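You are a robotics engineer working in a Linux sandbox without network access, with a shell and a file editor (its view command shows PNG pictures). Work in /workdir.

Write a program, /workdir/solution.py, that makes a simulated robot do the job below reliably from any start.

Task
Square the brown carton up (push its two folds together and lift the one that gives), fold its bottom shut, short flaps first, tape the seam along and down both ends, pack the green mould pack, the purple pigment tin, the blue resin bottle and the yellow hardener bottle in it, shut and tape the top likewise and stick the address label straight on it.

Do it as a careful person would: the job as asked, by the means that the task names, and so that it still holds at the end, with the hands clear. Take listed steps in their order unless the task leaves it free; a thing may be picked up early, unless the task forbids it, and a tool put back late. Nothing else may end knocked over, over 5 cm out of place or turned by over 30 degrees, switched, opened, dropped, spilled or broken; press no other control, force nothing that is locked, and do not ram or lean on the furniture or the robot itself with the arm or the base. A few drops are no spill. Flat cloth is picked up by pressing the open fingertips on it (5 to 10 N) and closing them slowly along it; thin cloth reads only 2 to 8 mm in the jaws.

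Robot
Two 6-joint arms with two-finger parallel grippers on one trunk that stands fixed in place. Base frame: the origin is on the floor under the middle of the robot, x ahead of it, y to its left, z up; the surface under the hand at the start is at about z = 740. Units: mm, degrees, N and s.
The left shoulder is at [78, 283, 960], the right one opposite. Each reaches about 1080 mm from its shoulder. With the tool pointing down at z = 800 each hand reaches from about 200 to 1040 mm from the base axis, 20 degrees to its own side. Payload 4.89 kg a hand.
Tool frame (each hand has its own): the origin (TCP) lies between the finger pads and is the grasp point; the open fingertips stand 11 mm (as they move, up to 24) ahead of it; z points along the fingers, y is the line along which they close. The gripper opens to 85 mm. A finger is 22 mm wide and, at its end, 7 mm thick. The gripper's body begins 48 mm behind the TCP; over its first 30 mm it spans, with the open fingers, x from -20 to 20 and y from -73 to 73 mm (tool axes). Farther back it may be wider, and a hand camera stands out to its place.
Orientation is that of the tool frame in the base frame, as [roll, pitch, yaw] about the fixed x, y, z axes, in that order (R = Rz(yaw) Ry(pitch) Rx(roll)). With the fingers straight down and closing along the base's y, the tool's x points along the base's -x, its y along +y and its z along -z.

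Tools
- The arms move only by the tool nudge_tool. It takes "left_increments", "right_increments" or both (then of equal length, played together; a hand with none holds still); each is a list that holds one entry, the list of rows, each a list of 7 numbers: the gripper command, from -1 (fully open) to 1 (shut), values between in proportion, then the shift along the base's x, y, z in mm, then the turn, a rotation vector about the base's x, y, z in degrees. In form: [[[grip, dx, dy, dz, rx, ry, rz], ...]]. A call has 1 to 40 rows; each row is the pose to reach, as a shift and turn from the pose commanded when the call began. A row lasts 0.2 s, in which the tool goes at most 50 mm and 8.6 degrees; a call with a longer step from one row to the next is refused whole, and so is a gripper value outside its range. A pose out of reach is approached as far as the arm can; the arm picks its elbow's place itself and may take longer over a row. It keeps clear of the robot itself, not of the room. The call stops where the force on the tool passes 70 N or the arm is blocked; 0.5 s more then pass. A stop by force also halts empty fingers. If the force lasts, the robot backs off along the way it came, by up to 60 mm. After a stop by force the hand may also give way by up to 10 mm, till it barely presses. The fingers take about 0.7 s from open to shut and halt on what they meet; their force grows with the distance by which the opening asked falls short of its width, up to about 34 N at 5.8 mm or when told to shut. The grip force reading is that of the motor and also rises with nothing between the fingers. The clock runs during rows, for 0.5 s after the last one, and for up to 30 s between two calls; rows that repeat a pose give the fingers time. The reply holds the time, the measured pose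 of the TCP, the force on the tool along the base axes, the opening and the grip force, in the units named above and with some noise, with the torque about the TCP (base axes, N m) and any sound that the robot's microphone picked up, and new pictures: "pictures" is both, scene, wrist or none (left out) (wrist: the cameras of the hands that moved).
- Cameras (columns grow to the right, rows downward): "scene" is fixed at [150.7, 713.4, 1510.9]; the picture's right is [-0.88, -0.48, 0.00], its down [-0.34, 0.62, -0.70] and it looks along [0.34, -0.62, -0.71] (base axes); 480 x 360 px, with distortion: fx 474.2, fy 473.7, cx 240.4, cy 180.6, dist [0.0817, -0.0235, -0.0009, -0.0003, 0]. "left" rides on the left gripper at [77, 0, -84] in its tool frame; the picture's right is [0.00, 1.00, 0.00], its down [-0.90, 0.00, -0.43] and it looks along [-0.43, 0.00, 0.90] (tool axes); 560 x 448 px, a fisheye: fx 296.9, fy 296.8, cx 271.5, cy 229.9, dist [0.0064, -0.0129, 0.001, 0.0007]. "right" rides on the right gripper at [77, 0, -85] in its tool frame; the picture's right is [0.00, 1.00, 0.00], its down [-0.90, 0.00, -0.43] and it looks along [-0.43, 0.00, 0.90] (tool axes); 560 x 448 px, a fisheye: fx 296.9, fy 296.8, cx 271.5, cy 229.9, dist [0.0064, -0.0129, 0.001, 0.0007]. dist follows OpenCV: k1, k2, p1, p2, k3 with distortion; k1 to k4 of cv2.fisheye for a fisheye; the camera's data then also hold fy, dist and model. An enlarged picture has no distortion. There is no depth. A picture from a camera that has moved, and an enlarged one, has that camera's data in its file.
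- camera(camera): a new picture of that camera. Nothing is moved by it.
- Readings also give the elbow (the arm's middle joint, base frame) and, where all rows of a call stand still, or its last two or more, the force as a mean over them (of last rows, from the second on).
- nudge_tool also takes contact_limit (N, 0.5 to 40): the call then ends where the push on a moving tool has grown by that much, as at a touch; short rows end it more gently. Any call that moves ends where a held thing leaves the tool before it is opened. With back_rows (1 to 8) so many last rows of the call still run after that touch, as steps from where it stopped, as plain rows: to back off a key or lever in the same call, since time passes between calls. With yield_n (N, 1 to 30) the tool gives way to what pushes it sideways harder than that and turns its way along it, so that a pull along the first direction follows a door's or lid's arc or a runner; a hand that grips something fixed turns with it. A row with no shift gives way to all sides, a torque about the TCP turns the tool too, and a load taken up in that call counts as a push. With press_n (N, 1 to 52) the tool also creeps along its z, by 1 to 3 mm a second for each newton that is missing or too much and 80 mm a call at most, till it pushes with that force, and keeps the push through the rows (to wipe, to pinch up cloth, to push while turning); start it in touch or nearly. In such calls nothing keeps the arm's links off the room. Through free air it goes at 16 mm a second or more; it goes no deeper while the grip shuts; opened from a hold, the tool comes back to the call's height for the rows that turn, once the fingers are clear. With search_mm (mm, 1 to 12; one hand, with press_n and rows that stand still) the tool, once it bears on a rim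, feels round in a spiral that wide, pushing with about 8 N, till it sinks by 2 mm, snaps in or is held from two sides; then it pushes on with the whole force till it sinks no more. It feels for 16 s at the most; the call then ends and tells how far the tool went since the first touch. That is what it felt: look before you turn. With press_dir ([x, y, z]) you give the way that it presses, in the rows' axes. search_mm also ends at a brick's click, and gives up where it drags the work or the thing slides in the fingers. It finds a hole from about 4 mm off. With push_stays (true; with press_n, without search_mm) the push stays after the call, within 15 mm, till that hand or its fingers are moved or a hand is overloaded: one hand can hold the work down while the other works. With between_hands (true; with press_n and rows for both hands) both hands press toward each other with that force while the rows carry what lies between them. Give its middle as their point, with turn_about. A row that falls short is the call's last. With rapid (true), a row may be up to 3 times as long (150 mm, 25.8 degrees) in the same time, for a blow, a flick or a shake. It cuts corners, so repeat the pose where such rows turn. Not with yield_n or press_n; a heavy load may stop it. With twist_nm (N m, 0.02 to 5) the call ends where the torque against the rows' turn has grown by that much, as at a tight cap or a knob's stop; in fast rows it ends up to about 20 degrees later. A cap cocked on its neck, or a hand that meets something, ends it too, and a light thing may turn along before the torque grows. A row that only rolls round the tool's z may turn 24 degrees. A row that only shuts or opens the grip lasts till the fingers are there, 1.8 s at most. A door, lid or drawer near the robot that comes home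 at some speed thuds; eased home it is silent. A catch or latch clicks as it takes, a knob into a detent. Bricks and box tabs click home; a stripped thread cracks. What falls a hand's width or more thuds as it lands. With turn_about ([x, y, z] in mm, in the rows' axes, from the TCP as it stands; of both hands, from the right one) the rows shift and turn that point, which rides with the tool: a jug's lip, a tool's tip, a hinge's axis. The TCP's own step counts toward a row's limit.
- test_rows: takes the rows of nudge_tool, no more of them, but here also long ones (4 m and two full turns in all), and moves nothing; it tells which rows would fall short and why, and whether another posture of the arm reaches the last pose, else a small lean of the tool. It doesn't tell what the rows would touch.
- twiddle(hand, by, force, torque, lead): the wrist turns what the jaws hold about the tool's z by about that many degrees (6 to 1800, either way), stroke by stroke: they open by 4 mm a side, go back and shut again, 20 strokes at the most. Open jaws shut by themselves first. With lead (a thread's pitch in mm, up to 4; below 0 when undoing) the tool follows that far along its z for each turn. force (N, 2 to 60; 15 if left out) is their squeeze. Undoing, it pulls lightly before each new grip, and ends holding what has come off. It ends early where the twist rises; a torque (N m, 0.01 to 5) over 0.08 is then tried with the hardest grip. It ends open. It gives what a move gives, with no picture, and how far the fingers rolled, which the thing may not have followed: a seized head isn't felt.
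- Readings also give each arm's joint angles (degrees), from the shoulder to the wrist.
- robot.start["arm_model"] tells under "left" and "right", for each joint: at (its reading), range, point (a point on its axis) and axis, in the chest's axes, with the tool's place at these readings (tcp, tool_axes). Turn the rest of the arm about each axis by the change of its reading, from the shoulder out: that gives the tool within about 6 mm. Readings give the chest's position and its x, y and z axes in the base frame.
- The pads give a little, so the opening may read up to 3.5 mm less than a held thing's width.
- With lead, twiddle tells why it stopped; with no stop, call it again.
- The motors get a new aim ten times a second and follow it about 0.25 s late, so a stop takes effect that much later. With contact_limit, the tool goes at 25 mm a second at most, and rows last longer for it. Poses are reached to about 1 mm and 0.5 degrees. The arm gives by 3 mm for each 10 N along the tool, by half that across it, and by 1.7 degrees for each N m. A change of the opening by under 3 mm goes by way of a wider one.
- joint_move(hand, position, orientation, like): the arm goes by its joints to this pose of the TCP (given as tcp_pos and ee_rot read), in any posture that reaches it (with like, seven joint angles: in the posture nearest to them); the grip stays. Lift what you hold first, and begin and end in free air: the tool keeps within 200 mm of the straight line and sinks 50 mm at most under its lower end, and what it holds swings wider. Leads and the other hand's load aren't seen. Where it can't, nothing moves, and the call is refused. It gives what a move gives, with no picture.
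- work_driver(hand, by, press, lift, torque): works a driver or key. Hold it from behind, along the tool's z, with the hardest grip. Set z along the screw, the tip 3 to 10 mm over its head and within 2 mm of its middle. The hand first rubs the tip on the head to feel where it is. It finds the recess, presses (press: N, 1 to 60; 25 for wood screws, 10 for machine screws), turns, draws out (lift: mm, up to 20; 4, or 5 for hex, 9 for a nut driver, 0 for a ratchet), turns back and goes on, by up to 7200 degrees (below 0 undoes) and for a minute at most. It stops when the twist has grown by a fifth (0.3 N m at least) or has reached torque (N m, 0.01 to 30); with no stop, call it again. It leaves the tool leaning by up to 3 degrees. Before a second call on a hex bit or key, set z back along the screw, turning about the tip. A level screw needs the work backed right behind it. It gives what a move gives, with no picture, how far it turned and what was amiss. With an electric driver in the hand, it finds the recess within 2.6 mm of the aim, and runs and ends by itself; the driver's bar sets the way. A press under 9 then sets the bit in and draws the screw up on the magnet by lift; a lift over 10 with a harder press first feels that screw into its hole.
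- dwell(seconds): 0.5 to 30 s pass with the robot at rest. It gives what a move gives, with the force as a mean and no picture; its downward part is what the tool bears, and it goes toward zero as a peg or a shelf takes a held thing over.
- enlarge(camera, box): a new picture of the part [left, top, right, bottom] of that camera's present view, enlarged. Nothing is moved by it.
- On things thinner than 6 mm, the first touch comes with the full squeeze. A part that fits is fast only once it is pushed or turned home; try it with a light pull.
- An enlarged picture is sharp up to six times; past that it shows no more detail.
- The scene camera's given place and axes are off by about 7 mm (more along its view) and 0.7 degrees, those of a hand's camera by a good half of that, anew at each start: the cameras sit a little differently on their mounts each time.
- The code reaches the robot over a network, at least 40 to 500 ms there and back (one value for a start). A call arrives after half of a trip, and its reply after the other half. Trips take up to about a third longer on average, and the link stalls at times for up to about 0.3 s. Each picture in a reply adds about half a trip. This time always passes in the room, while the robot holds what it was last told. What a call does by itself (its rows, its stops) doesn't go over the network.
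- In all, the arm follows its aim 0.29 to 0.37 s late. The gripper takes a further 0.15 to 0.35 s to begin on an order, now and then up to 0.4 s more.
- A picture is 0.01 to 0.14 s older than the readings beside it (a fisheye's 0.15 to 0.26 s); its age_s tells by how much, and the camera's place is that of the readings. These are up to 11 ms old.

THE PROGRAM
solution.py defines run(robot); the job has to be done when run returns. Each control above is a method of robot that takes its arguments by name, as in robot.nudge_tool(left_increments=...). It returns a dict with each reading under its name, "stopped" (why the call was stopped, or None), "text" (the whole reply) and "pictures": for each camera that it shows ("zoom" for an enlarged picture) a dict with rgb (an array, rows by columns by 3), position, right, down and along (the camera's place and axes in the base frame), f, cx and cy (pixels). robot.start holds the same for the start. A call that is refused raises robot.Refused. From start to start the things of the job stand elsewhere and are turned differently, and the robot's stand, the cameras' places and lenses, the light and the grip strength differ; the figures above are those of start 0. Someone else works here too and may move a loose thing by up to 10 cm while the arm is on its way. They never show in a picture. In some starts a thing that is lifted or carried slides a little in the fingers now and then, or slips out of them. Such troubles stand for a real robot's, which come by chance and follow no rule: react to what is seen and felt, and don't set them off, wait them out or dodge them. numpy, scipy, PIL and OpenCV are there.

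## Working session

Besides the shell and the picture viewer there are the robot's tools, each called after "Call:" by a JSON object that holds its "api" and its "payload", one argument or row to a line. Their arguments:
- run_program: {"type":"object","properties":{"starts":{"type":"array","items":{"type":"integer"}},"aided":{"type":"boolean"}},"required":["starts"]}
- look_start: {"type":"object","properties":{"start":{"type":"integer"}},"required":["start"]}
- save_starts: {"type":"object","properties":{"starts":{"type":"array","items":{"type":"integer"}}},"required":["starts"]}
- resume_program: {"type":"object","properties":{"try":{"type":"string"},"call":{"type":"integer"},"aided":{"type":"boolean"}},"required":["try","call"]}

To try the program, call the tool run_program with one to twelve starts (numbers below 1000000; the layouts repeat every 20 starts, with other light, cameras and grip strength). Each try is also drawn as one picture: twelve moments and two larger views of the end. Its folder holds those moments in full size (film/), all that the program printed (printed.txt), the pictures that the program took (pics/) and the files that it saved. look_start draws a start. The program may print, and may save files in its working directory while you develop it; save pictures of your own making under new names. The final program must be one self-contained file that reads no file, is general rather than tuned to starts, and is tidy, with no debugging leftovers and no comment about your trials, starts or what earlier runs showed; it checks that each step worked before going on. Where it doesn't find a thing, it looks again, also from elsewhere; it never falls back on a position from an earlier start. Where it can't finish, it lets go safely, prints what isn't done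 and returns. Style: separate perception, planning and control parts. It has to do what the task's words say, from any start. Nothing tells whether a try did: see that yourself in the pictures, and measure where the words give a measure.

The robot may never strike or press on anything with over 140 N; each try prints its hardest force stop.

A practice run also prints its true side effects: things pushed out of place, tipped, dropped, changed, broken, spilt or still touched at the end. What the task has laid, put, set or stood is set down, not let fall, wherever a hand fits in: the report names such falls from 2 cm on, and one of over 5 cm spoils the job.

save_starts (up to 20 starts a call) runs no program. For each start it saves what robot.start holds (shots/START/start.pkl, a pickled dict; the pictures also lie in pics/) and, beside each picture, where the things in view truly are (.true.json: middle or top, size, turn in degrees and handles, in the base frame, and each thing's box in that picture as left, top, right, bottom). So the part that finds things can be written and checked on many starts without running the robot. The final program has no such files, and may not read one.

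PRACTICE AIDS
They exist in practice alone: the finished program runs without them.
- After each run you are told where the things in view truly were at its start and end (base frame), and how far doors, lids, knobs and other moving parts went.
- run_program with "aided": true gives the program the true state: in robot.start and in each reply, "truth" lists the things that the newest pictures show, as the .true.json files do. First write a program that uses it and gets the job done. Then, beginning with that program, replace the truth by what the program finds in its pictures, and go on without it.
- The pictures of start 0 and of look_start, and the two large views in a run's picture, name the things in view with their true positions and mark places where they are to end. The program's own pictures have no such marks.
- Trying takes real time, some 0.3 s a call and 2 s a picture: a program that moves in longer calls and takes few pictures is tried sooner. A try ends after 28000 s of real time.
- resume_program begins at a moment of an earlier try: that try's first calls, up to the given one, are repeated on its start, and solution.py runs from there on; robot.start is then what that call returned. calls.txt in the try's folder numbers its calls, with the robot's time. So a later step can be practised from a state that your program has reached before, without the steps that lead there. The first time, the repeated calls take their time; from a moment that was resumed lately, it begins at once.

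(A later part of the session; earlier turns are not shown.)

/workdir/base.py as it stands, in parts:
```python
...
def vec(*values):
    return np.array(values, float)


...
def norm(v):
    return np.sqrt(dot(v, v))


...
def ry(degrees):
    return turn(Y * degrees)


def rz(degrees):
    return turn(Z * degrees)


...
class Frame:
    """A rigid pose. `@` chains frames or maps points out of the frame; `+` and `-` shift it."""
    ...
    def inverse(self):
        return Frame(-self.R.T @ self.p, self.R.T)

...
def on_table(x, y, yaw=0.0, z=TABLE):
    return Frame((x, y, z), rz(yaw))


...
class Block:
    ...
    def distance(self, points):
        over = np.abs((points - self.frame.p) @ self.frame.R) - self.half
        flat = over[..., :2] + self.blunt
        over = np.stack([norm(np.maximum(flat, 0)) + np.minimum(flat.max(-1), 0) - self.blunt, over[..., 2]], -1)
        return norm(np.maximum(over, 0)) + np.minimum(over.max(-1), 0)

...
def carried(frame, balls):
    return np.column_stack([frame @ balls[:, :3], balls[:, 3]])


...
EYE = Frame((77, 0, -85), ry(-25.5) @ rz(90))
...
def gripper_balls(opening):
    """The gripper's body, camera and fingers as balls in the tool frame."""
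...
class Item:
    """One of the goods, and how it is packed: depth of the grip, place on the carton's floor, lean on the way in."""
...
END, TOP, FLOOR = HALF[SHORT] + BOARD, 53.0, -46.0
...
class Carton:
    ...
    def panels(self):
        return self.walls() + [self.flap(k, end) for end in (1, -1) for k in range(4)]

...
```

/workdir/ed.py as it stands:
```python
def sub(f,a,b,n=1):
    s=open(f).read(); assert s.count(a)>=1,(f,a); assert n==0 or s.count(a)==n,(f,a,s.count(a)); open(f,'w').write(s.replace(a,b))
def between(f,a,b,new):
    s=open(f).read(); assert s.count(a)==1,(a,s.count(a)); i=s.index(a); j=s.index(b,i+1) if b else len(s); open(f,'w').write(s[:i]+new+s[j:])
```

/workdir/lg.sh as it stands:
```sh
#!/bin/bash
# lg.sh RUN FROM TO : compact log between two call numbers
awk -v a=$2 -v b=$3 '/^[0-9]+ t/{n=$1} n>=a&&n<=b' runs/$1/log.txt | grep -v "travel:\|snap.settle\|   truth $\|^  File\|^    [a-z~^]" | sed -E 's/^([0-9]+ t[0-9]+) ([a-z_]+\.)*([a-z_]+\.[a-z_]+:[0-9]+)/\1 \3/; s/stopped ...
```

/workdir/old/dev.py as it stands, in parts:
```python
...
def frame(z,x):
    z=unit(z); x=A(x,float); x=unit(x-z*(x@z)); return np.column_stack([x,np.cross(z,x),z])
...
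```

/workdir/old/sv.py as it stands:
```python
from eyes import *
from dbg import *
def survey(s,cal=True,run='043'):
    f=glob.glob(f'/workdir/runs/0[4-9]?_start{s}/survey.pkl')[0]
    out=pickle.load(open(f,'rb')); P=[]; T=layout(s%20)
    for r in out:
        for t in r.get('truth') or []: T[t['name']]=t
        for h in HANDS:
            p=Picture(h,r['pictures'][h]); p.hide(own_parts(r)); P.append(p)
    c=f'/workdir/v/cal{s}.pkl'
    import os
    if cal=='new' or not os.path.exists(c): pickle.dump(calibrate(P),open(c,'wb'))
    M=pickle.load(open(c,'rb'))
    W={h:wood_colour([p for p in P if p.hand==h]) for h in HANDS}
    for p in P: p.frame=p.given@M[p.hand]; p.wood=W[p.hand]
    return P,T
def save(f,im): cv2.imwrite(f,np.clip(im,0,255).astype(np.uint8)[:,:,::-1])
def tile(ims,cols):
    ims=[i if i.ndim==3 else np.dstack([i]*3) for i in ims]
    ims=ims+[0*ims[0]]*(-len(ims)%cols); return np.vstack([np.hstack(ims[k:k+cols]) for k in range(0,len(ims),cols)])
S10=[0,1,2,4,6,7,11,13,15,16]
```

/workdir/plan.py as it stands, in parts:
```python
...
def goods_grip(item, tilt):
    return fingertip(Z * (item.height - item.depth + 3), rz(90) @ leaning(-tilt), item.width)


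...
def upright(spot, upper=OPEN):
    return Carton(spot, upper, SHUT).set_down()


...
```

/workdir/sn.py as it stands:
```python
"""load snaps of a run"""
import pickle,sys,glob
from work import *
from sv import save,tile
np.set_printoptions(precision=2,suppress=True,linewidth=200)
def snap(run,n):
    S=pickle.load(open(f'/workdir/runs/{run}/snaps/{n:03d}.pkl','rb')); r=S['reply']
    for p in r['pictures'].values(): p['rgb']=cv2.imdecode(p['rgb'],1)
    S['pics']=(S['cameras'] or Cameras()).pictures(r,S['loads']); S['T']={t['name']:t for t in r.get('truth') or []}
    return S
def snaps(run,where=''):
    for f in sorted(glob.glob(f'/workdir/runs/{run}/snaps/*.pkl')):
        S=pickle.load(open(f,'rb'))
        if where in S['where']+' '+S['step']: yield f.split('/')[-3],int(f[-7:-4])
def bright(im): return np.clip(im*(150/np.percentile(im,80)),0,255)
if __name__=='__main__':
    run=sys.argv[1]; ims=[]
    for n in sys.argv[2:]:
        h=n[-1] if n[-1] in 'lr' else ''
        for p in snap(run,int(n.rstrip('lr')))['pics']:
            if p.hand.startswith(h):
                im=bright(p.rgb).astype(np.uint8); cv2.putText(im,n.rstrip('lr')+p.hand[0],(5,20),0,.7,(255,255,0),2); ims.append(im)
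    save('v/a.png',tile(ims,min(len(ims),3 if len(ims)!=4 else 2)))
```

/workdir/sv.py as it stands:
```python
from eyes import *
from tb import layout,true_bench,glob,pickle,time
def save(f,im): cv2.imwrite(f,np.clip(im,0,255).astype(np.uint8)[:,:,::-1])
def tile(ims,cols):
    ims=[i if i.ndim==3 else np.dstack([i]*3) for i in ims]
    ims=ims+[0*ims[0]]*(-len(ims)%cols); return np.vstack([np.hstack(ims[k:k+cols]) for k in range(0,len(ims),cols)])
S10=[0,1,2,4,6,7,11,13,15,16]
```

```bash
cd /workdir; for s in 2 3 16; do grep dwell runs/045_start$s/log.txt | head -1; done; ./lg.sh 045_start2 88 111 170 | grep -v "find\|approached\|place_c"; ./lg.sh 045_start2 259 290 170 | grep -v "find\|approached\|place_c"; ./lg.sh 045_start3 81 106 170 | grep "truth"; ./lg.sh 045_start16 59 84 170 | grep "truth"
```

```text
dwell 16
dwell 16
dwell 30
 truth C[464. 120. 856.] y-178 t90 bawa=92 lewa=88 riwa=88
89 t246 shut.fold:496 l[330 52 973]e[-1.7 2. 0.4] F[-1.1 0.2 0.4] o14.2 r[597 60 972]e[0.2 -1.6 -0.1] F[-0.2 0.7 -0.4] o13.7 
90 t250 shut.fold:496 l[413 55 928]e[0.1 1.2 1.8] F[-1.5 0.2 3.5] o14.2 r[514 59 927]e[-1.2 1.2 1.6] F[1.7 1.1 5.2] o13.7 
91 t253 shut.fold:496 l[396 53 888]e[0.8 0.4 1.8] F[1.5 -0.6 3.9] o14.2 r[532 59 886]e[-1.6 0.7 -0.5] F[-1.9 0.7 2.4] o13.7 
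 truth C[457. 120. 856.] y-177 t90 bawa=91 frbofl=-3 lebofl=160 lewa=89 ribofl=149 riwa=89
93 t270 fold.wait:485 l[395 53 888] F[1.8 -0.9 3. ] o14.2 r[532 59 886] F[-1.8 0.3 1.8] o13.7 
 truth C[457. 120. 856.] y-177 t90 bawa=91 frbofl=-3 lebofl=160 lewa=89 ribofl=149 riwa=89
95 t274 shut.fold:496 l[403 54 950]e[-1.4 1.2 -1.6] F[-0.4 -0.7 0.6] o14.2 r[525 57 951]e[1.1 -1. -1. ] F[0.2 -0.4 0.1] o13.7 
96 t275 shut.fold:496 l[364 53 1050]e[-0.5 1.6 -1.5] F[0.6 0. 0.4] o14.2 r[564 58 1049]e[0. -2.3 -2.7] F[-0.1 -0.9 0.3] o13.7 
 truth C[458. 121. 856.] y-177 t90 bawa=91 frbofl=-2 frtofl=1 lebofl=97 lewa=89 ribofl=90 riwa=89
 truth C[458. 121. 856.] y-177 t90 bawa=91 frbofl=-2 frtofl=1 lebofl=97 lewa=89 ribofl=90 riwa=89
101 t288 shut.fold:496 l[451 164 969]e[-1.7 2.5 -1.8] F[0.1 -0.6 0.1] o60.2 r[465 -49 972]e[-1.3 -0.3 1.5] F[0.2 0.4 0.6] o60.5 
102 t292 shut.fold:496 l[456 102 963]e[-0.9 1.4 1.9] F[1.9 4.8 2.7] o61.1 r[460 11 963]e[-2. 0.6 1.8] F[0.7 -4.4 2.6] o60.9 
103 t295 shut.fold:496 l[457 91 935]e[-0.8 1.1 4.7] F[1.3 -1.3 11.8] o61.6 r[460 23 933]e[-1.4 0.7 2.3] F[0.4 0.8 5.4] o60.9 
 truth C[460. 114. 856.] y-176 t90 babofl=87 batofl=2 bawa=93 frbofl=78 lebofl=97 lewa=87 ribofl=90
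105 t307 fold.wait:485 l[456 90 934] F[1.8 -1.8 9.8] o61.2 r[460 23 932] F[-0.3 1.7 4.9] o60.9 
 truth C[460. 114. 856.] y-176 t90 babofl=88 batofl=2 bawa=93 frbofl=80 lebofl=97 lewa=87 ribofl=90
107 t310 shut.fold:496 l[456 99 954] F[0.6 0.2 0.4] o60.3 r[462 12 956] F[0.2 0. 0. ] o60.3 STOP 6l held thing l
108 t311 shut.fold:496 l[456 117 972]e[-0.3 -0.7 -0.5] F[-0.4 0.3 -0.5] o60.3 r[463 -5 972]e[0. 1.1 0.2] F[-0.6 -0.3 -0.1] o60.3 
109 t312 shut.fold:496 l[450 185 1071]e[-1.9 -2.9 -1.1] F[-0.6 0. -0.2] o60.3 r[467 -75 1073]e[-1. 0.9 0.4] F[0. 0.7 -0.4] o60.3 
 truth C[460. 114. 856.] y-176 t90 babofl=51 batofl=2 bawa=93 frbofl=47 lebofl=97 lewa=87 ribofl=90 riwa=87
===== 4 tape its bottom after call 111
 ** moved green mould pack [457.0, 51.0, 768.0] -> [451.0, 52.0, 768.0] yaw -84.0 -88.0 tilt 0
 ** moved yellow hardener bottle [514.0, 22.0, 969.0] -> [512.0, 24.0, 779.0] yaw -7.0 -7.0 tilt 0
 truth C[515. 120. 792.] y0 t90 babofl=90 batofl=-56 bawa=93 frtofl=-56 lebofl=90 lewa=87 riwa=87
===== 11 fold its top shut after call 259
 truth C[515. 120. 792.] y0 t90 batofl=-56 bawa=93 frtofl=-56 lebofl=90 lewa=87 ribofl=90 riwa=87
262 t661 shut.fold:496 l[382 50 909]e[-0. -0.6 -1.4] F[0.5 -0.5 -0.1] o14.0 r[647 59 911]e[0. 1.6 0. ] F[0.5 -0.2 1. ] o14.0 
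263 t665 shut.fold:496 l[464 52 865]e[1. -1.1 0.8] F[-0.3 1.2 3.4] o14.6 r[565 57 867]e[-0.2 1.7 2.4] F[0.3 0.6 3.4] o14.3 
264 t668 shut.fold:496 l[454 51 835] F[1.2 -0.4 1.6] o14.6 r[575 56 835] F[-2.5 -0.1 1.4] o13.8 STOP 10l force on the
 ** moved green mould pack [451.0, 52.0, 768.0] -> [447.0, 53.0, 768.0] yaw -88.0 -89.0 tilt 0
 ** moved purple pigment tin [570.0, 53.0, 763.0] -> [565.0, 52.0, 763.0] yaw -169.0 -170.0 tilt 0
 ** moved blue resin bottle [515.0, 79.0, 784.0] -> [510.0, 79.0, 784.0] yaw -164.0 -165.0 tilt 0
 ** moved yellow hardener bottle [512.0, 24.0, 779.0] -> [507.0, 25.0, 778.0] yaw -7.0 -8.0 tilt 0
 truth C[511. 120. 792.] y0 t90 batofl=-56 bawa=93 frtofl=-56 lebofl=90 letofl=136 lewa=87 ribofl=90 ritofl=138 riwa=87
266 t686 fold.wait:485 l[454 51 835] F[2.3 -0.8 1.6] o14.6 r[575 56 835] F[-2.4 -0.8 1.3] o13.8 
 truth C[511. 120. 792.] y0 t90 batofl=-56 bawa=93 frtofl=-56 lebofl=90 letofl=136 lewa=87 ribofl=90 ritofl=138 riwa=87
268 t689 shut.fold:496 l[454 52 890]e[-0.6 -0.6 -0.6] F[0.5 0.9 -0.1] o14.2 r[573 57 889]e[-1.3 1.4 -1.5] F[0. 0.4 -0.5] o13.8 
269 t691 shut.fold:496 l[414 50 991]e[-0.5 -1.5 0.7] F[-0.2 0.3 0.2] o14.2 r[612 56 990]e[-2.2 0.1 -0.5] F[-0.2 -0.3 -0.2] o13.8 
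 truth C[511. 120. 792.] y-1 t90 batofl=-56 bawa=93 frtofl=-56 lebofl=90 letofl=82 lewa=87 ribofl=90 ritofl=80 riwa=87
 truth C[511. 120. 792.] y-1 t90 batofl=-56 bawa=93 frtofl=-56 letofl=82 ritofl=80
274 t703 shut.fold:496 l[512 197 859]e[0.5 -1.3 -0.1] F[0.3 0.2 0. ] o59.9 r[511 -91 857]e[-2.8 0.5 -1.9] F[-0.5 0.7 0.1] o60.4 
275 t709 shut.fold:496 l[511 118 914] F[0.9 2.9 1. ] o60.5 r[511 -12 911] F[-0.6 -3.8 -1.1] o60.4 STOP 16r force on the
276 t710 shut.fold:496 l[514 184 1013]e[2.3 -1.7 2.1] F[1.6 -0.7 0. ] o60.0 r[514 -78 1013]e[0.6 0.1 1.8] F[-0.3 0.1 0.4] o60.4 
 ** moved purple pigment tin [565.0, 52.0, 763.0] -> [566.0, 59.0, 763.0] yaw -171.0 -172.0 tilt 0
 ** moved blue resin bottle [510.0, 79.0, 784.0] -> [513.0, 83.0, 784.0] yaw -165.0 -164.0 tilt 0
 truth C[513. 124. 792.] y1 t90 batofl=-2 bawa=91 frbofl=90 frtofl=4 letofl=82 lewa=89 ribofl=90 ritofl=80 riwa=89
 truth C[513. 124. 792.] y1 t90 batofl=-2 bawa=91 frtofl=4 lebofl=90 letofl=82 lewa=89 ribofl=90 ritofl=80 riwa=89
281 t722 shut.fold:496 l[446 54 902]e[-1. 0.7 -0.7] F[0.2 -0.3 -1. ] o13.9 r[578 59 902]e[-1.2 1.9 -0.8] F[0. 0. -0.4] o14.3 
282 t724 shut.fold:496 l[464 53 864]e[1.9 -1.4 0.2] F[0.2 0.8 1.1] o13.7 r[564 57 864]e[-0.2 0.4 -0.1] F[0.5 -0.8 1. ] o14.3 
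283 t727 shut.fold:496 l[454 52 835] F[2.2 0.7 1.7] o14.3 r[574 57 833] F[-1.7 0.1 0.8] o14.3 STOP 10l force on the
 truth C[512. 124. 792.] y1 t90 batofl=-3 bawa=91 frtofl=1 lebofl=90 letofl=136 lewa=89 ribofl=90 ritofl=140 riwa=89
285 t745 fold.wait:485 l[454 54 834] F[1.3 -0.7 1.8] o13.5 r[574 57 833] F[-1. 0.1 2.4] o14.3 
 truth C[511. 124. 792.] y1 t90 batofl=-3 bawa=91 frtofl=1 lebofl=90 letofl=136 lewa=89 ribofl=90 ritofl=140 riwa=89
287 t748 shut.fold:496 l[455 53 889]e[2.1 -0.6 -1.1] F[0.1 0.4 0.5] o13.7 r[573 57 888]e[0.3 -0.5 -2. ] F[0.3 0.1 -0.2] o14.3 
288 t750 shut.fold:496 l[416 54 986]e[2.5 1.8 -3.7] F[0.9 -0.9 0.1] o13.7 r[613 56 991]e[-0.3 -2.7 1. ] F[-0.2 1. -0.6] o14.3 
 truth C[511. 124. 792.] y1 t90 batofl=-3 bawa=91 frtofl=1 lebofl=90 letofl=82 lewa=89 ribofl=90 ritofl=82 riwa=89
 truth C[515. 69. 856.] y180 t90 batofl=1 bawa=90 lewa=90 riwa=90
 truth C[515. 69. 856.] y180 t90 bawa=90 lewa=90 riwa=90
 truth C[515. 69. 856.] y-180 t90 bawa=90 frbofl=-2 lebofl=154 lewa=90 ribofl=152 riwa=90
 truth C[515. 69. 856.] y-180 t90 bawa=90 frbofl=-2 lebofl=154 lewa=90 ribofl=153 riwa=90
 truth C[515. 69. 856.] y-180 t90 batofl=1 bawa=90 frbofl=-2 frtofl=1 lebofl=94 lewa=90 ribofl=93 riwa=90
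 truth C[515. 69. 856.] y-180 t90 batofl=1 bawa=90 frbofl=-2 frtofl=1 lebofl=94 lewa=90 riwa=90
 truth C[514. 77. 856.] y-179 t90 babofl=83 bawa=92 frbofl=85 frtofl=1 lebofl=94 lewa=88
 truth C[514. 77. 856.] y-179 t90 babofl=83 bawa=92 frbofl=85 frtofl=1 lebofl=94 lewa=88
 truth C[513. 77. 856.] y-179 t90 babofl=47 bawa=93 frbofl=50 frtofl=1 lebofl=94 lewa=87 ribofl=92 riwa=87
 truth C[564. 95. 856.] y-178 t90 bawa=92 lewa=88 riwa=88
 truth C[564. 95. 856.] y-178 t90 bawa=92 lewa=88 riwa=88
 truth C[562. 95. 856.] y-178 t90 bawa=90 lebofl=153 lewa=90 ribofl=156 riwa=90
 truth C[562. 95. 856.] y-178 t90 bawa=90 lebofl=154 lewa=90 ribofl=157 riwa=90
 truth C[561. 95. 856.] y-178 t90 bawa=90 lebofl=93 lewa=90 ribofl=95 riwa=90
 truth C[561. 95. 856.] y-178 t90 bawa=90 lebofl=93 lewa=90 riwa=90
 truth C[566. 92. 856.] y-177 t90 babofl=86 batofl=1 bawa=93 frbofl=85 lebofl=93 lewa=87
 truth C[566. 92. 856.] y-177 t90 babofl=86 batofl=1 bawa=93 frbofl=85 lebofl=93 lewa=87
 truth C[566. 92. 856.] y-177 t90 babofl=50 batofl=1 bawa=93 frbofl=50 lebofl=93 lewa=87 ribofl=95 riwa=87
```

```bash
cd /workdir; grep -h "find_tape\|find_grip\|find_skew" runs/045_start{2,3,16}/log.txt; ./lg.sh 045_start2 203 259 170 | grep "moved\|find\|touch\|grip"; ./lg.sh 045_start16 178 234 170 | grep "moved\|find\|touch"; python3 sn.py 045_start2 259 245 231 217 212 254
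```

```text
   find_skew [418.9  61.1 808.5] yaw 5.0 skew 0.0 score 0.48
   find_grip [-54.3 -19.8  -5.6] -34.5
   find_grip [-54.8 -18.6  -5.6] -33.7
   find_tape [np.float64(1.0), np.float64(1.0), np.float64(1.0)]
   find_skew [476.3 -53.7 808.5] yaw 85.6 skew 0.0 score 0.41
   find_grip [-54.9 -19.6  -6.9] -32.4
   find_grip [-56.3 -18.1  -5.8] -31.2
   find_tape [np.float64(1.0), np.float64(1.0), np.float64(1.0)]
   find_skew [608.4   8.6 808.5] yaw 74.5 skew 1.0 score 0.42
   find_grip [-55.1 -18.1  -6. ] -34.5
   find_grip [-55.9 -16.9  -5.5] -33.1
   find_tape [np.float64(1.0), np.float64(1.0), np.float64(1.0)]
 ** moved red tape gun [543.0, 377.0, 930.0] -> [540.0, 374.0, 769.0] yaw 0.0 1.0 tilt 0
 find green mould pack got-true [-0. 1.] -0.1 | known-true [-1. 0.5] 0.5 | got-known [1. 0.5] -0.6 0.1s
 find green mould pack got-true [0.4 0.9] 1.9 | known-true [-1. 0.5] 0.5 | got-known [1.4 0.4] 1.4 0.1s
209 t542 grasp.grip:311 r[387 239 783]e[0.9 1.3 0.6] F[0. 0. 0.3] o54.1 
 ** moved green mould pack [390.0, 237.0, 761.0] -> [495.0, 52.0, 963.0] yaw 175.0 -88.0 tilt 21
214 t557 set_down.touch:338 r[474 50 797] F[-0.7 -0.6 0.9] o54.1 STOP 5r force on the
215 t559 set_down.grip:340 r[474 50 797]e[0. 0. 0.] F[-0. -0.2 -0.1] o65.4 
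 ** moved green mould pack [495.0, 52.0, 963.0] -> [464.0, 52.0, 768.0] yaw -88.0 -87.0 tilt 0
 find purple pigment tin got-true [-0.2 0. ] 0.0 | known-true [-0.2 0.2] 0.0 | got-known [0. -0.2] 0.0 0.1s
 find purple pigment tin got-true [-0.2 0.2] 0.0 | known-true [-0.2 0.2] 0.0 | got-known [0. 0.] 0.0 0.1s
223 t577 grasp.grip:311 r[349 -120 778]e[-0.8 -0.6 1.3] F[-0.4 -0.2 1.7] o39.9 
 ** moved purple pigment tin [349.0, -123.0, 756.0] -> [537.0, 50.0, 956.0] yaw -8.0 -170.0 tilt 21
228 t590 set_down.touch:338 r[560 50 790] F[1. 0.6 0.6] o39.9 STOP 5r force on the
229 t592 set_down.grip:340 r[560 50 790]e[0. -0.1 0. ] F[0. 0.1 -0.1] o50.9 
 ** moved purple pigment tin [537.0, 50.0, 956.0] -> [571.0, 53.0, 763.0] yaw -170.0 -169.0 tilt 0
 find blue resin bottle got-true [0.8 2.2] 0.0 | known-true [-0.8 1. ] 0.0 | got-known [1.5 1.2] 0.0 0.1s
 find blue resin bottle got-true [1.2 1.8] 0.0 | known-true [-0.8 1. ] 0.0 | got-known [2. 0.8] 0.0 0.1s
237 t606 grasp.grip:311 r[661 -155 802]e[-0.9 -0.8 -1.5] F[0.2 0.2 0.2] o37.5 
 ** moved blue resin bottle [663.0, -154.0, 780.0] -> [513.0, 78.0, 975.0] yaw 180.0 -164.0 tilt 1
242 t616 set_down.touch:338 r[516 78 807] F[0.7 -0.2 0.4] o37.5 STOP 6r force on the
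243 t618 set_down.grip:340 r[515 77 807]e[-0.3 -0.7 -0.2] F[0.2 0.1 0.2] o48.3 
 ** moved green mould pack [464.0, 52.0, 768.0] -> [457.0, 51.0, 768.0] yaw -87.0 -84.0 tilt 0
 ** moved blue resin bottle [513.0, 78.0, 975.0] -> [515.0, 79.0, 784.0] yaw -164.0 -164.0 tilt 0
 find yellow hardener bottle got-true [-0.8 1. ] -0.0 | known-true [-2.2 -1.2] 0.0 | got-known [1.5 2.2] -0.0 0.1s
 find yellow hardener bottle got-true [-0.5 1. ] -0.0 | known-true [-2.2 -1.2] 0.0 | got-known [1.8 2.2] -0.0 0.1s
251 t634 grasp.grip:311 r[614 257 799]e[-0.6 2. 1.2] F[0.1 -0. 0.2] o30.3 
 ** moved yellow hardener bottle [616.0, 256.0, 775.0] -> [514.0, 22.0, 969.0] yaw 111.0 -7.0 tilt 0
256 t646 set_down.touch:338 r[514 25 803] F[0. 0.4 0.2] o30.3 STOP 7r force on the
257 t648 set_down.grip:340 r[513 25 803]e[-1. 0.3 0.1] F[0.4 -0.1 0.2] o41.3 
 ** moved green mould pack [457.0, 51.0, 768.0] -> [451.0, 52.0, 768.0] yaw -84.0 -88.0 tilt 0
 ** moved yellow hardener bottle [514.0, 22.0, 969.0] -> [512.0, 24.0, 779.0] yaw -7.0 -7.0 tilt 0
 find green mould pack got-true [1.2 1.1] 0.5 | known-true [-0.5 1. ] 1.0 | got-known [1.7 0. ] -0.5 0.1s
 find green mould pack got-true [1.3 1. ] 0.5 | known-true [-0.5 1. ] 1.0 | got-known [1.8 -0.1] -0.5 0.1s
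 ** moved green mould pack [725.0, -134.0, 761.0] -> [544.0, 35.0, 961.0] yaw -34.0 1.0 tilt 21
189 t494 set_down.touch:338 r[523 32 796] F[0.6 1. 0.3] o54.4 STOP 5r force on the
 ** moved green mould pack [544.0, 35.0, 961.0] -> [514.0, 33.0, 768.0] yaw 1.0 1.0 tilt 0
 find purple pigment tin got-true [0. 0.2] 0.0 | known-true [0. 0.5] 0.0 | got-known [0. -0.2] 0.0 0.1s
 find purple pigment tin got-true [-0.5 0. ] 0.0 | known-true [0. 0.5] 0.0 | got-known [-0.5 -0.5] 0.0 0.1s
 ** moved purple pigment tin [662.0, -194.0, 756.0] -> [584.0, 35.0, 961.0] yaw 132.0 30.0 tilt 21
203 t522 set_down.touch:338 r[608 32 786] F[0.1 1. 0.1] o40.0 STOP 7r force on the
 ** moved purple pigment tin [584.0, 35.0, 961.0] -> [617.0, 35.0, 763.0] yaw 30.0 28.0 tilt 0
 find blue resin bottle got-true [0.8 -0.2] 0.0 | known-true [-0.8 0.8] 0.0 | got-known [1.5 -1. ] 0.0 0.1s
 find blue resin bottle got-true [0.2 -0.2] 0.0 | known-true [-0.8 0.8] 0.0 | got-known [1. -1.] 0.0 0.1s
 ** moved blue resin bottle [781.0, -10.0, 780.0] -> [562.0, 58.0, 971.0] yaw -19.0 -134.0 tilt 0
217 t550 set_down.touch:338 r[562 60 816] F[0.2 1.3 0.3] o36.9 STOP 3r force on the
 ** moved blue resin bottle [562.0, 58.0, 971.0] -> [562.0, 59.0, 784.0] yaw -134.0 -134.0 tilt 0
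 ** moved fir tree [872.0, -339.0, 773.0] -> [921.0, -385.0, 773.0] yaw -45.0 -45.0 tilt 0
 find yellow hardener bottle got-true [0.2 -0.5] 0.0 | known-true [-0.5 1.2] 0.0 | got-known [0.8 -1.8] 0.0 0.1s
 ** moved fir tree [921.0, -385.0, 773.0] -> [872.0, -339.0, 773.0] yaw -45.0 -45.0 tilt 0
 ** moved fir tree [872.0, -339.0, 773.0] -> [921.0, -385.0, 773.0] yaw -45.0 -45.0 tilt 0
 find yellow hardener bottle got-true [0.2 -1. ] 0.0 | known-true [-0.5 1.2] 0.0 | got-known [0.8 -2.2] 0.0 0.1s
 ** moved yellow hardener bottle [725.0, -269.0, 775.0] -> [564.0, 7.0, 969.0] yaw 35.0 -98.0 tilt 1
231 t578 set_down.touch:338 r[564 6 807] F[-0.1 -1.8 1.1] o30.2 STOP 4r force on the
 ** moved green mould pack [514.0, 33.0, 768.0] -> [509.0, 33.0, 768.0] yaw 1.0 -2.0 tilt 0
 ** moved yellow hardener bottle [564.0, 7.0, 969.0] -> [564.0, 7.0, 779.0] yaw -98.0 -98.0 tilt 0
```

View /workdir/v/a.png

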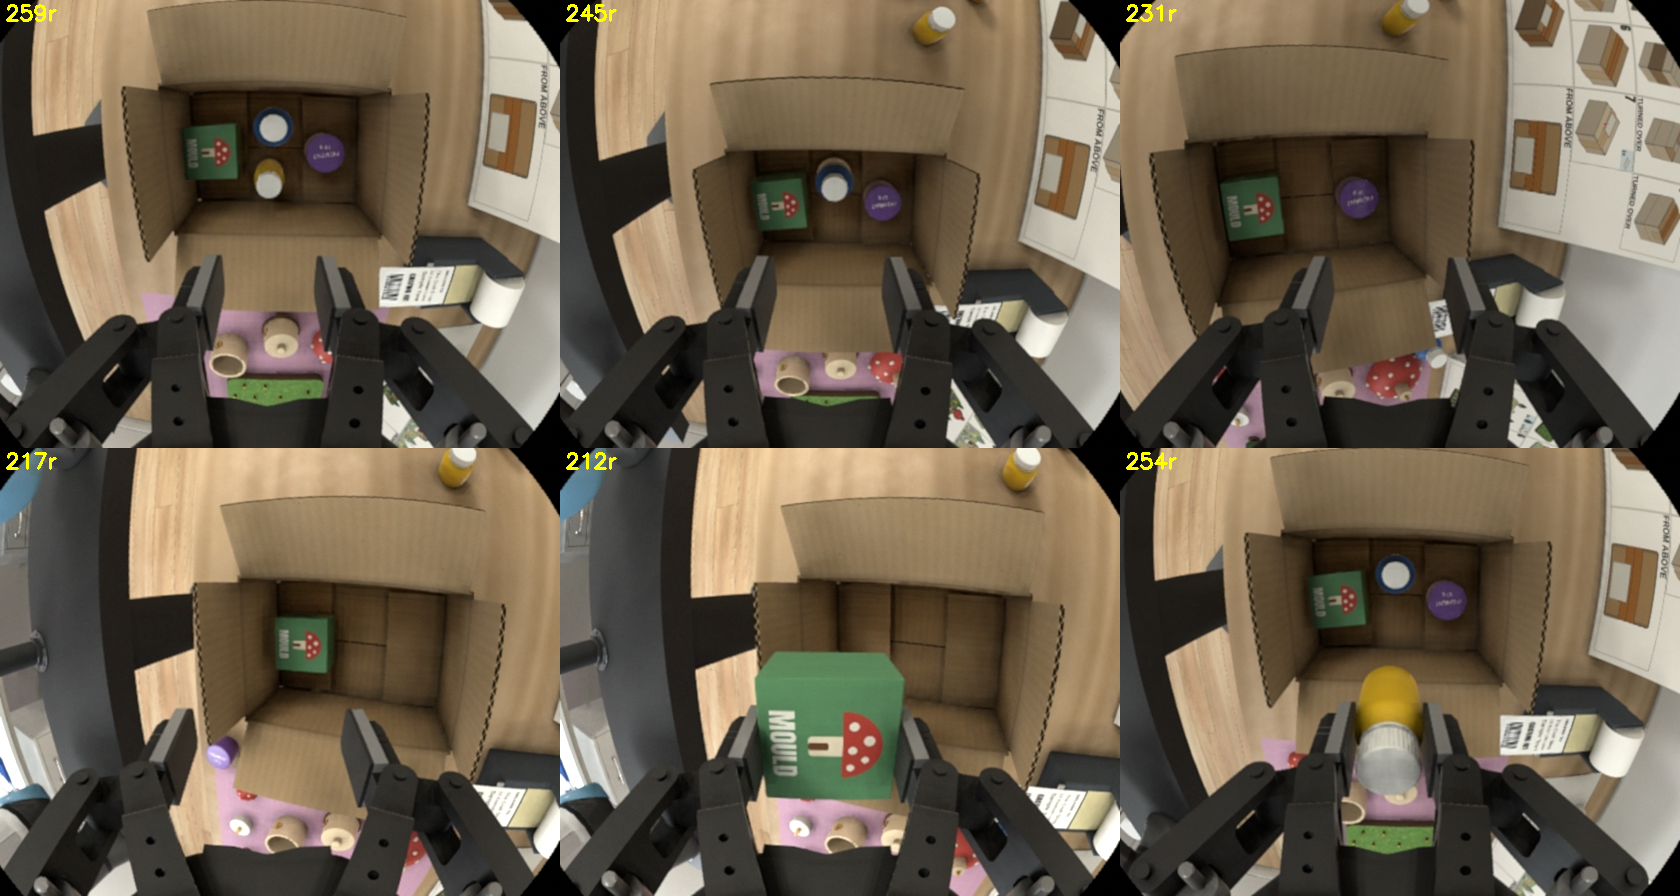

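```bash
cd /workdir; tail -4 runs/045_start1/calls.txt | cut -c1-300; tail -4 runs/045_start3/calls.txt | cut -c1-300; grep "^7[01] " runs/045_start1/log.txt | cut -c1-400; grep "^20[678] " runs/045_start3/log.txt | cut -c1-400; python3 sn.py 045_start1 17 43 52 72r; cp v/a.png v/b.png; python3 sn.py 045_start3 203 208
```

```text
69 175.8 s nudge_tool
70 184.4 s nudge_tool
71 186.5 s nudge_tool
72 187.5 s nudge_tool
205 539.8 s nudge_tool
206 541.6 s nudge_tool
207 543.9 s nudge_tool
208 544.9 s nudge_tool
70 t184 approach.clear.park.lift:351 r[ 399 -232  912]e[ 1.9 -0.6  0. ] F[0.1 0.  0.1] o54.0   
71 t186 clear.park.go_to.travel:284 r[ 409 -242  913] F[ 0.  -0.9 -0.4] o0.0 STOP stopped in row 8 (right hand): the held thing left the tool; the comma HEARD thud 
206 t542 pack.lift:369 r[ 355 -221  911]e[-1.3  0.5 -1.5] F[ 0.5 -0.4 -0.9] o54.4   
207 t544 pack.go_to.travel:284 l[ 565  191 1057] F[0.1 0.2 0.2] o85.0 r[ 403 -156  938] F[-0.7  0.1  0. ] o0.2 STOP stopped in row 8 (right hand): the held thing left the tool; the comma  
208 t545 snap.settle:161 l[ 565  192 1057]e[-0.1  0.4 -0.1] F[-0.1 -0.4 -0.1] o85.0 r[ 402 -157  938]e[-0.9 -0.5  0.5] F[0.1 0.4 0.1] o0.2   
```

View /workdir/v/b.png

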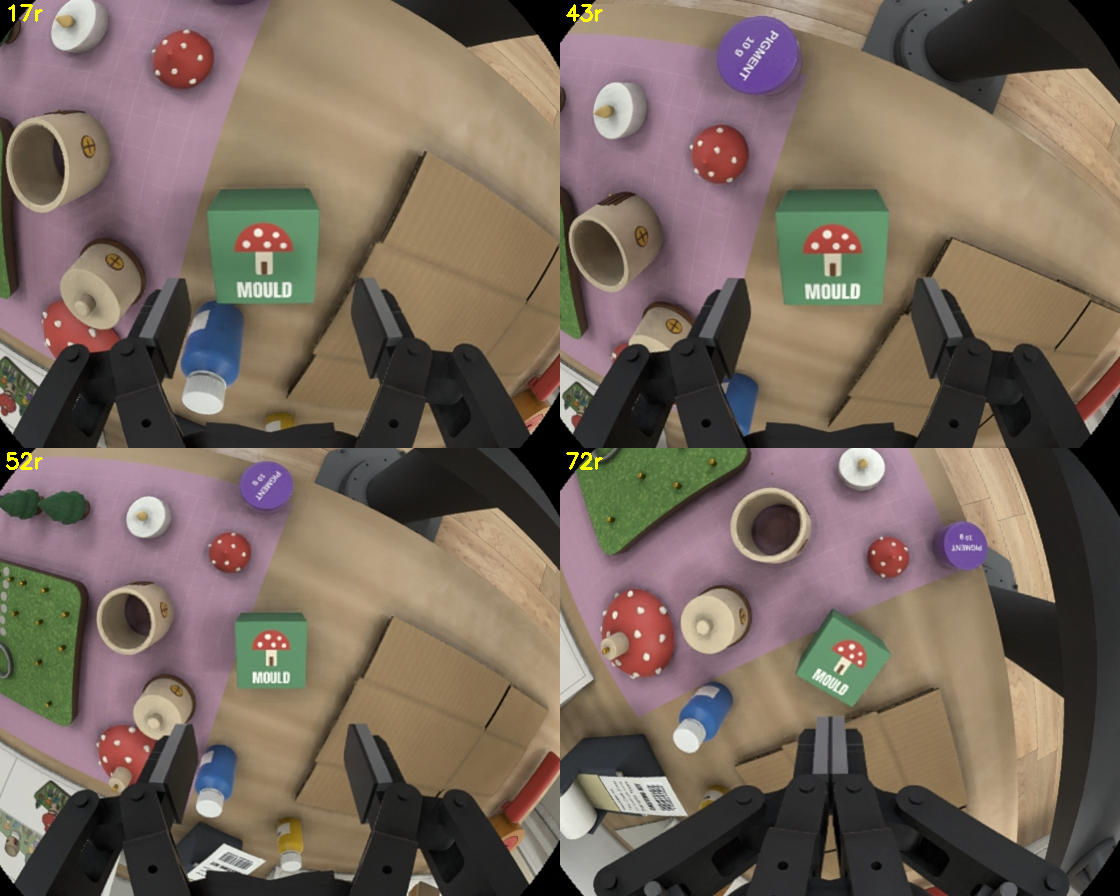

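```bash
cd /workdir; cat > t1.py <<'E'
import re,glob,numpy as np
R=[]
for f in glob.glob('runs/045_*/log.txt'):
    last={}
    for l in open(f):
        if not re.match(r'\d+ t',l): continue
        for h,p,e,F in re.findall(r' ([lr])\[([^\]]*)\](?:e\[([^\]]*)\])? F\[([^\]]*)\]',l):
            p,F=np.array(p.split(),float),np.array(F.split(),float); e=np.array(e.split(),float) if e else None
            ok=np.linalg.norm(F)<1.6
            if e is not None and ok and last.get(h): R.append((np.linalg.norm(p-last[h][0]),*(e-last[h][1]),last[h][2]))
            sett='settle' in l.split()[2] or 'STOP' in l
            last[h]=(p,np.zeros(3),1) if sett and ok else (p,e,0) if e is not None and ok else None
R=np.array(R)
for a,b in ((0,1),(1,6),(6,20),(20,50),(50,100),(100,200),(200,900)):
    m=(R[:,0]>=a)&(R[:,0]<b); print(a,b,m.sum(),np.sqrt((R[m,1:4]**2).mean(0)).round(2),np.abs(R[m,1:4]).max(0,initial=0))
E
python3 t1.py
```

```text
0 1 209 [0.14 0.17 0.17] [0.5 0.5 0.8]
1 6 121 [0.32 0.42 0.34] [1.  2.  1.1]
6 20 6 [0.62 0.8  1.15] [1.1 1.7 1.8]
20 50 44 [1.31 1.06 1.14] [3.  2.8 2.5]
50 100 129 [1.4  1.4  1.41] [3.7 3.6 4.4]
100 200 238 [1.42 1.41 1.44] [4.9 3.8 4.8]
200 900 94 [1.86 1.6  1.88] [5.2 4.  4.2]
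```

```bash
cd /workdir; export OMP_NUM_THREADS=1
cat > t1.py <<'E'
from plan import *
c=upright(on_table(515,30),(0,-55,0,-55)); P=c.panels()[:8]
def marg(w,h,depth,place,tilt,yaw,lean=0,square=False):
    it=Item('a','g',w,h,depth,place,lean,square)
    edge=-np.sign(lean)*w/2*X; grip=goods_grip(it,tilt)
    pose=c.frame@Frame(vec(*place,FLOOR-3)+edge,ry(-lean))@Frame(-edge,rz(yaw))@grip
    B=carried(pose,gripper_balls(w+10)); d=np.array([p.distance(B[:,:3])-B[:,3] for p in P]); k=np.unravel_index(d.argmin(),d.shape)
    return '%5.1f(p%d b%d)'%(d.min(),*k),(c.frame.inverse()@pose@EYE).p[1]
print('old',marg(55,42,22,(-58,0),8,0,-21),marg(41,32,20,(60,0),8,0,21),marg(38,80,42,(0,26),3,0),marg(31,70,38,(0,-30),3,0))
for d in (22,18): print('pack',d,[(t,marg(55,42,d,(0,-37),t,180)[0]) for t in (14,17,20,23)],marg(55,42,d,(0,-37),17,180)[1])
for d in (42,34): print('blue',d,[(t,marg(38,80,d,(-11,45),t,0)[0]) for t in (5,10,15,20)])
for d in (38,32): print('yel',d,[(t,marg(31,70,d,(14,11),t,y)[0]) for t in (3,8) for y in (0,180)])
for y in (0,180): print('tin',y,[(t,l,marg(41,32,18,(-60,12),t,y,l)[0]) for t in (8,14) for l in (-17,-21,-25)])
E
python3 t1.py
```

```text
old ('  6.6(p6 b21)', np.float64(61.70822868155135)) ('  5.6(p0 b12)', np.float64(61.36195092144606)) ('  9.8(p5 b2)', np.float64(97.27446526653449)) (' 12.8(p3 b12)', np.float64(41.2339024662859))
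pack 22 [(14, ' 10.5(p7 b2)'), (17, ' 16.8(p7 b2)'), (20, ' 12.2(p5 b4)'), (23, '  5.2(p5 b4)')] -80.08509450161958
pack 18 [(14, ' 13.8(p7 b2)'), (17, ' 19.7(p3 b17)'), (20, ' 15.5(p5 b4)'), (23, '  8.5(p5 b4)')] -80.08509450161958
blue 42 [(5, '  6.5(p1 b21)'), (10, ' 10.4(p1 b8)'), (15, ' 11.1(p1 b17)'), (20, ' 11.9(p1 b17)')]
blue 34 [(5, '  8.4(p5 b21)'), (10, ' 10.4(p1 b8)'), (15, ' 11.1(p1 b17)'), (20, ' 11.9(p1 b17)')]
yel 38 [(3, ' 13.4(p5 b2)'), (3, ' 13.5(p4 b22)'), (8, ' 13.5(p4 b13)'), (8, ' 13.5(p4 b22)')]
yel 32 [(3, ' 13.5(p4 b13)'), (3, ' 13.5(p4 b22)'), (8, ' 13.5(p4 b13)'), (8, ' 13.5(p4 b22)')]
tin 0 [(8, -17, ' -1.3(p6 b22)'), (8, -21, '  6.3(p2 b21)'), (8, -25, '  4.6(p5 b2)'), (14, -17, ' -1.8(p6 b22)'), (14, -21, '  5.8(p2 b21)'), (14, -25, '  5.1(p7 b4)')]
tin 180 [(8, -17, ' -1.3(p6 b13)'), (8, -21, '  6.2(p5 b4)'), (8, -25, '  4.1(p5 b4)'), (14, -17, ' -5.4(p5 b4)'), (14, -21, ' -6.7(p5 b4)'), (14, -25, ' -8.6(p5 b4)')]
```

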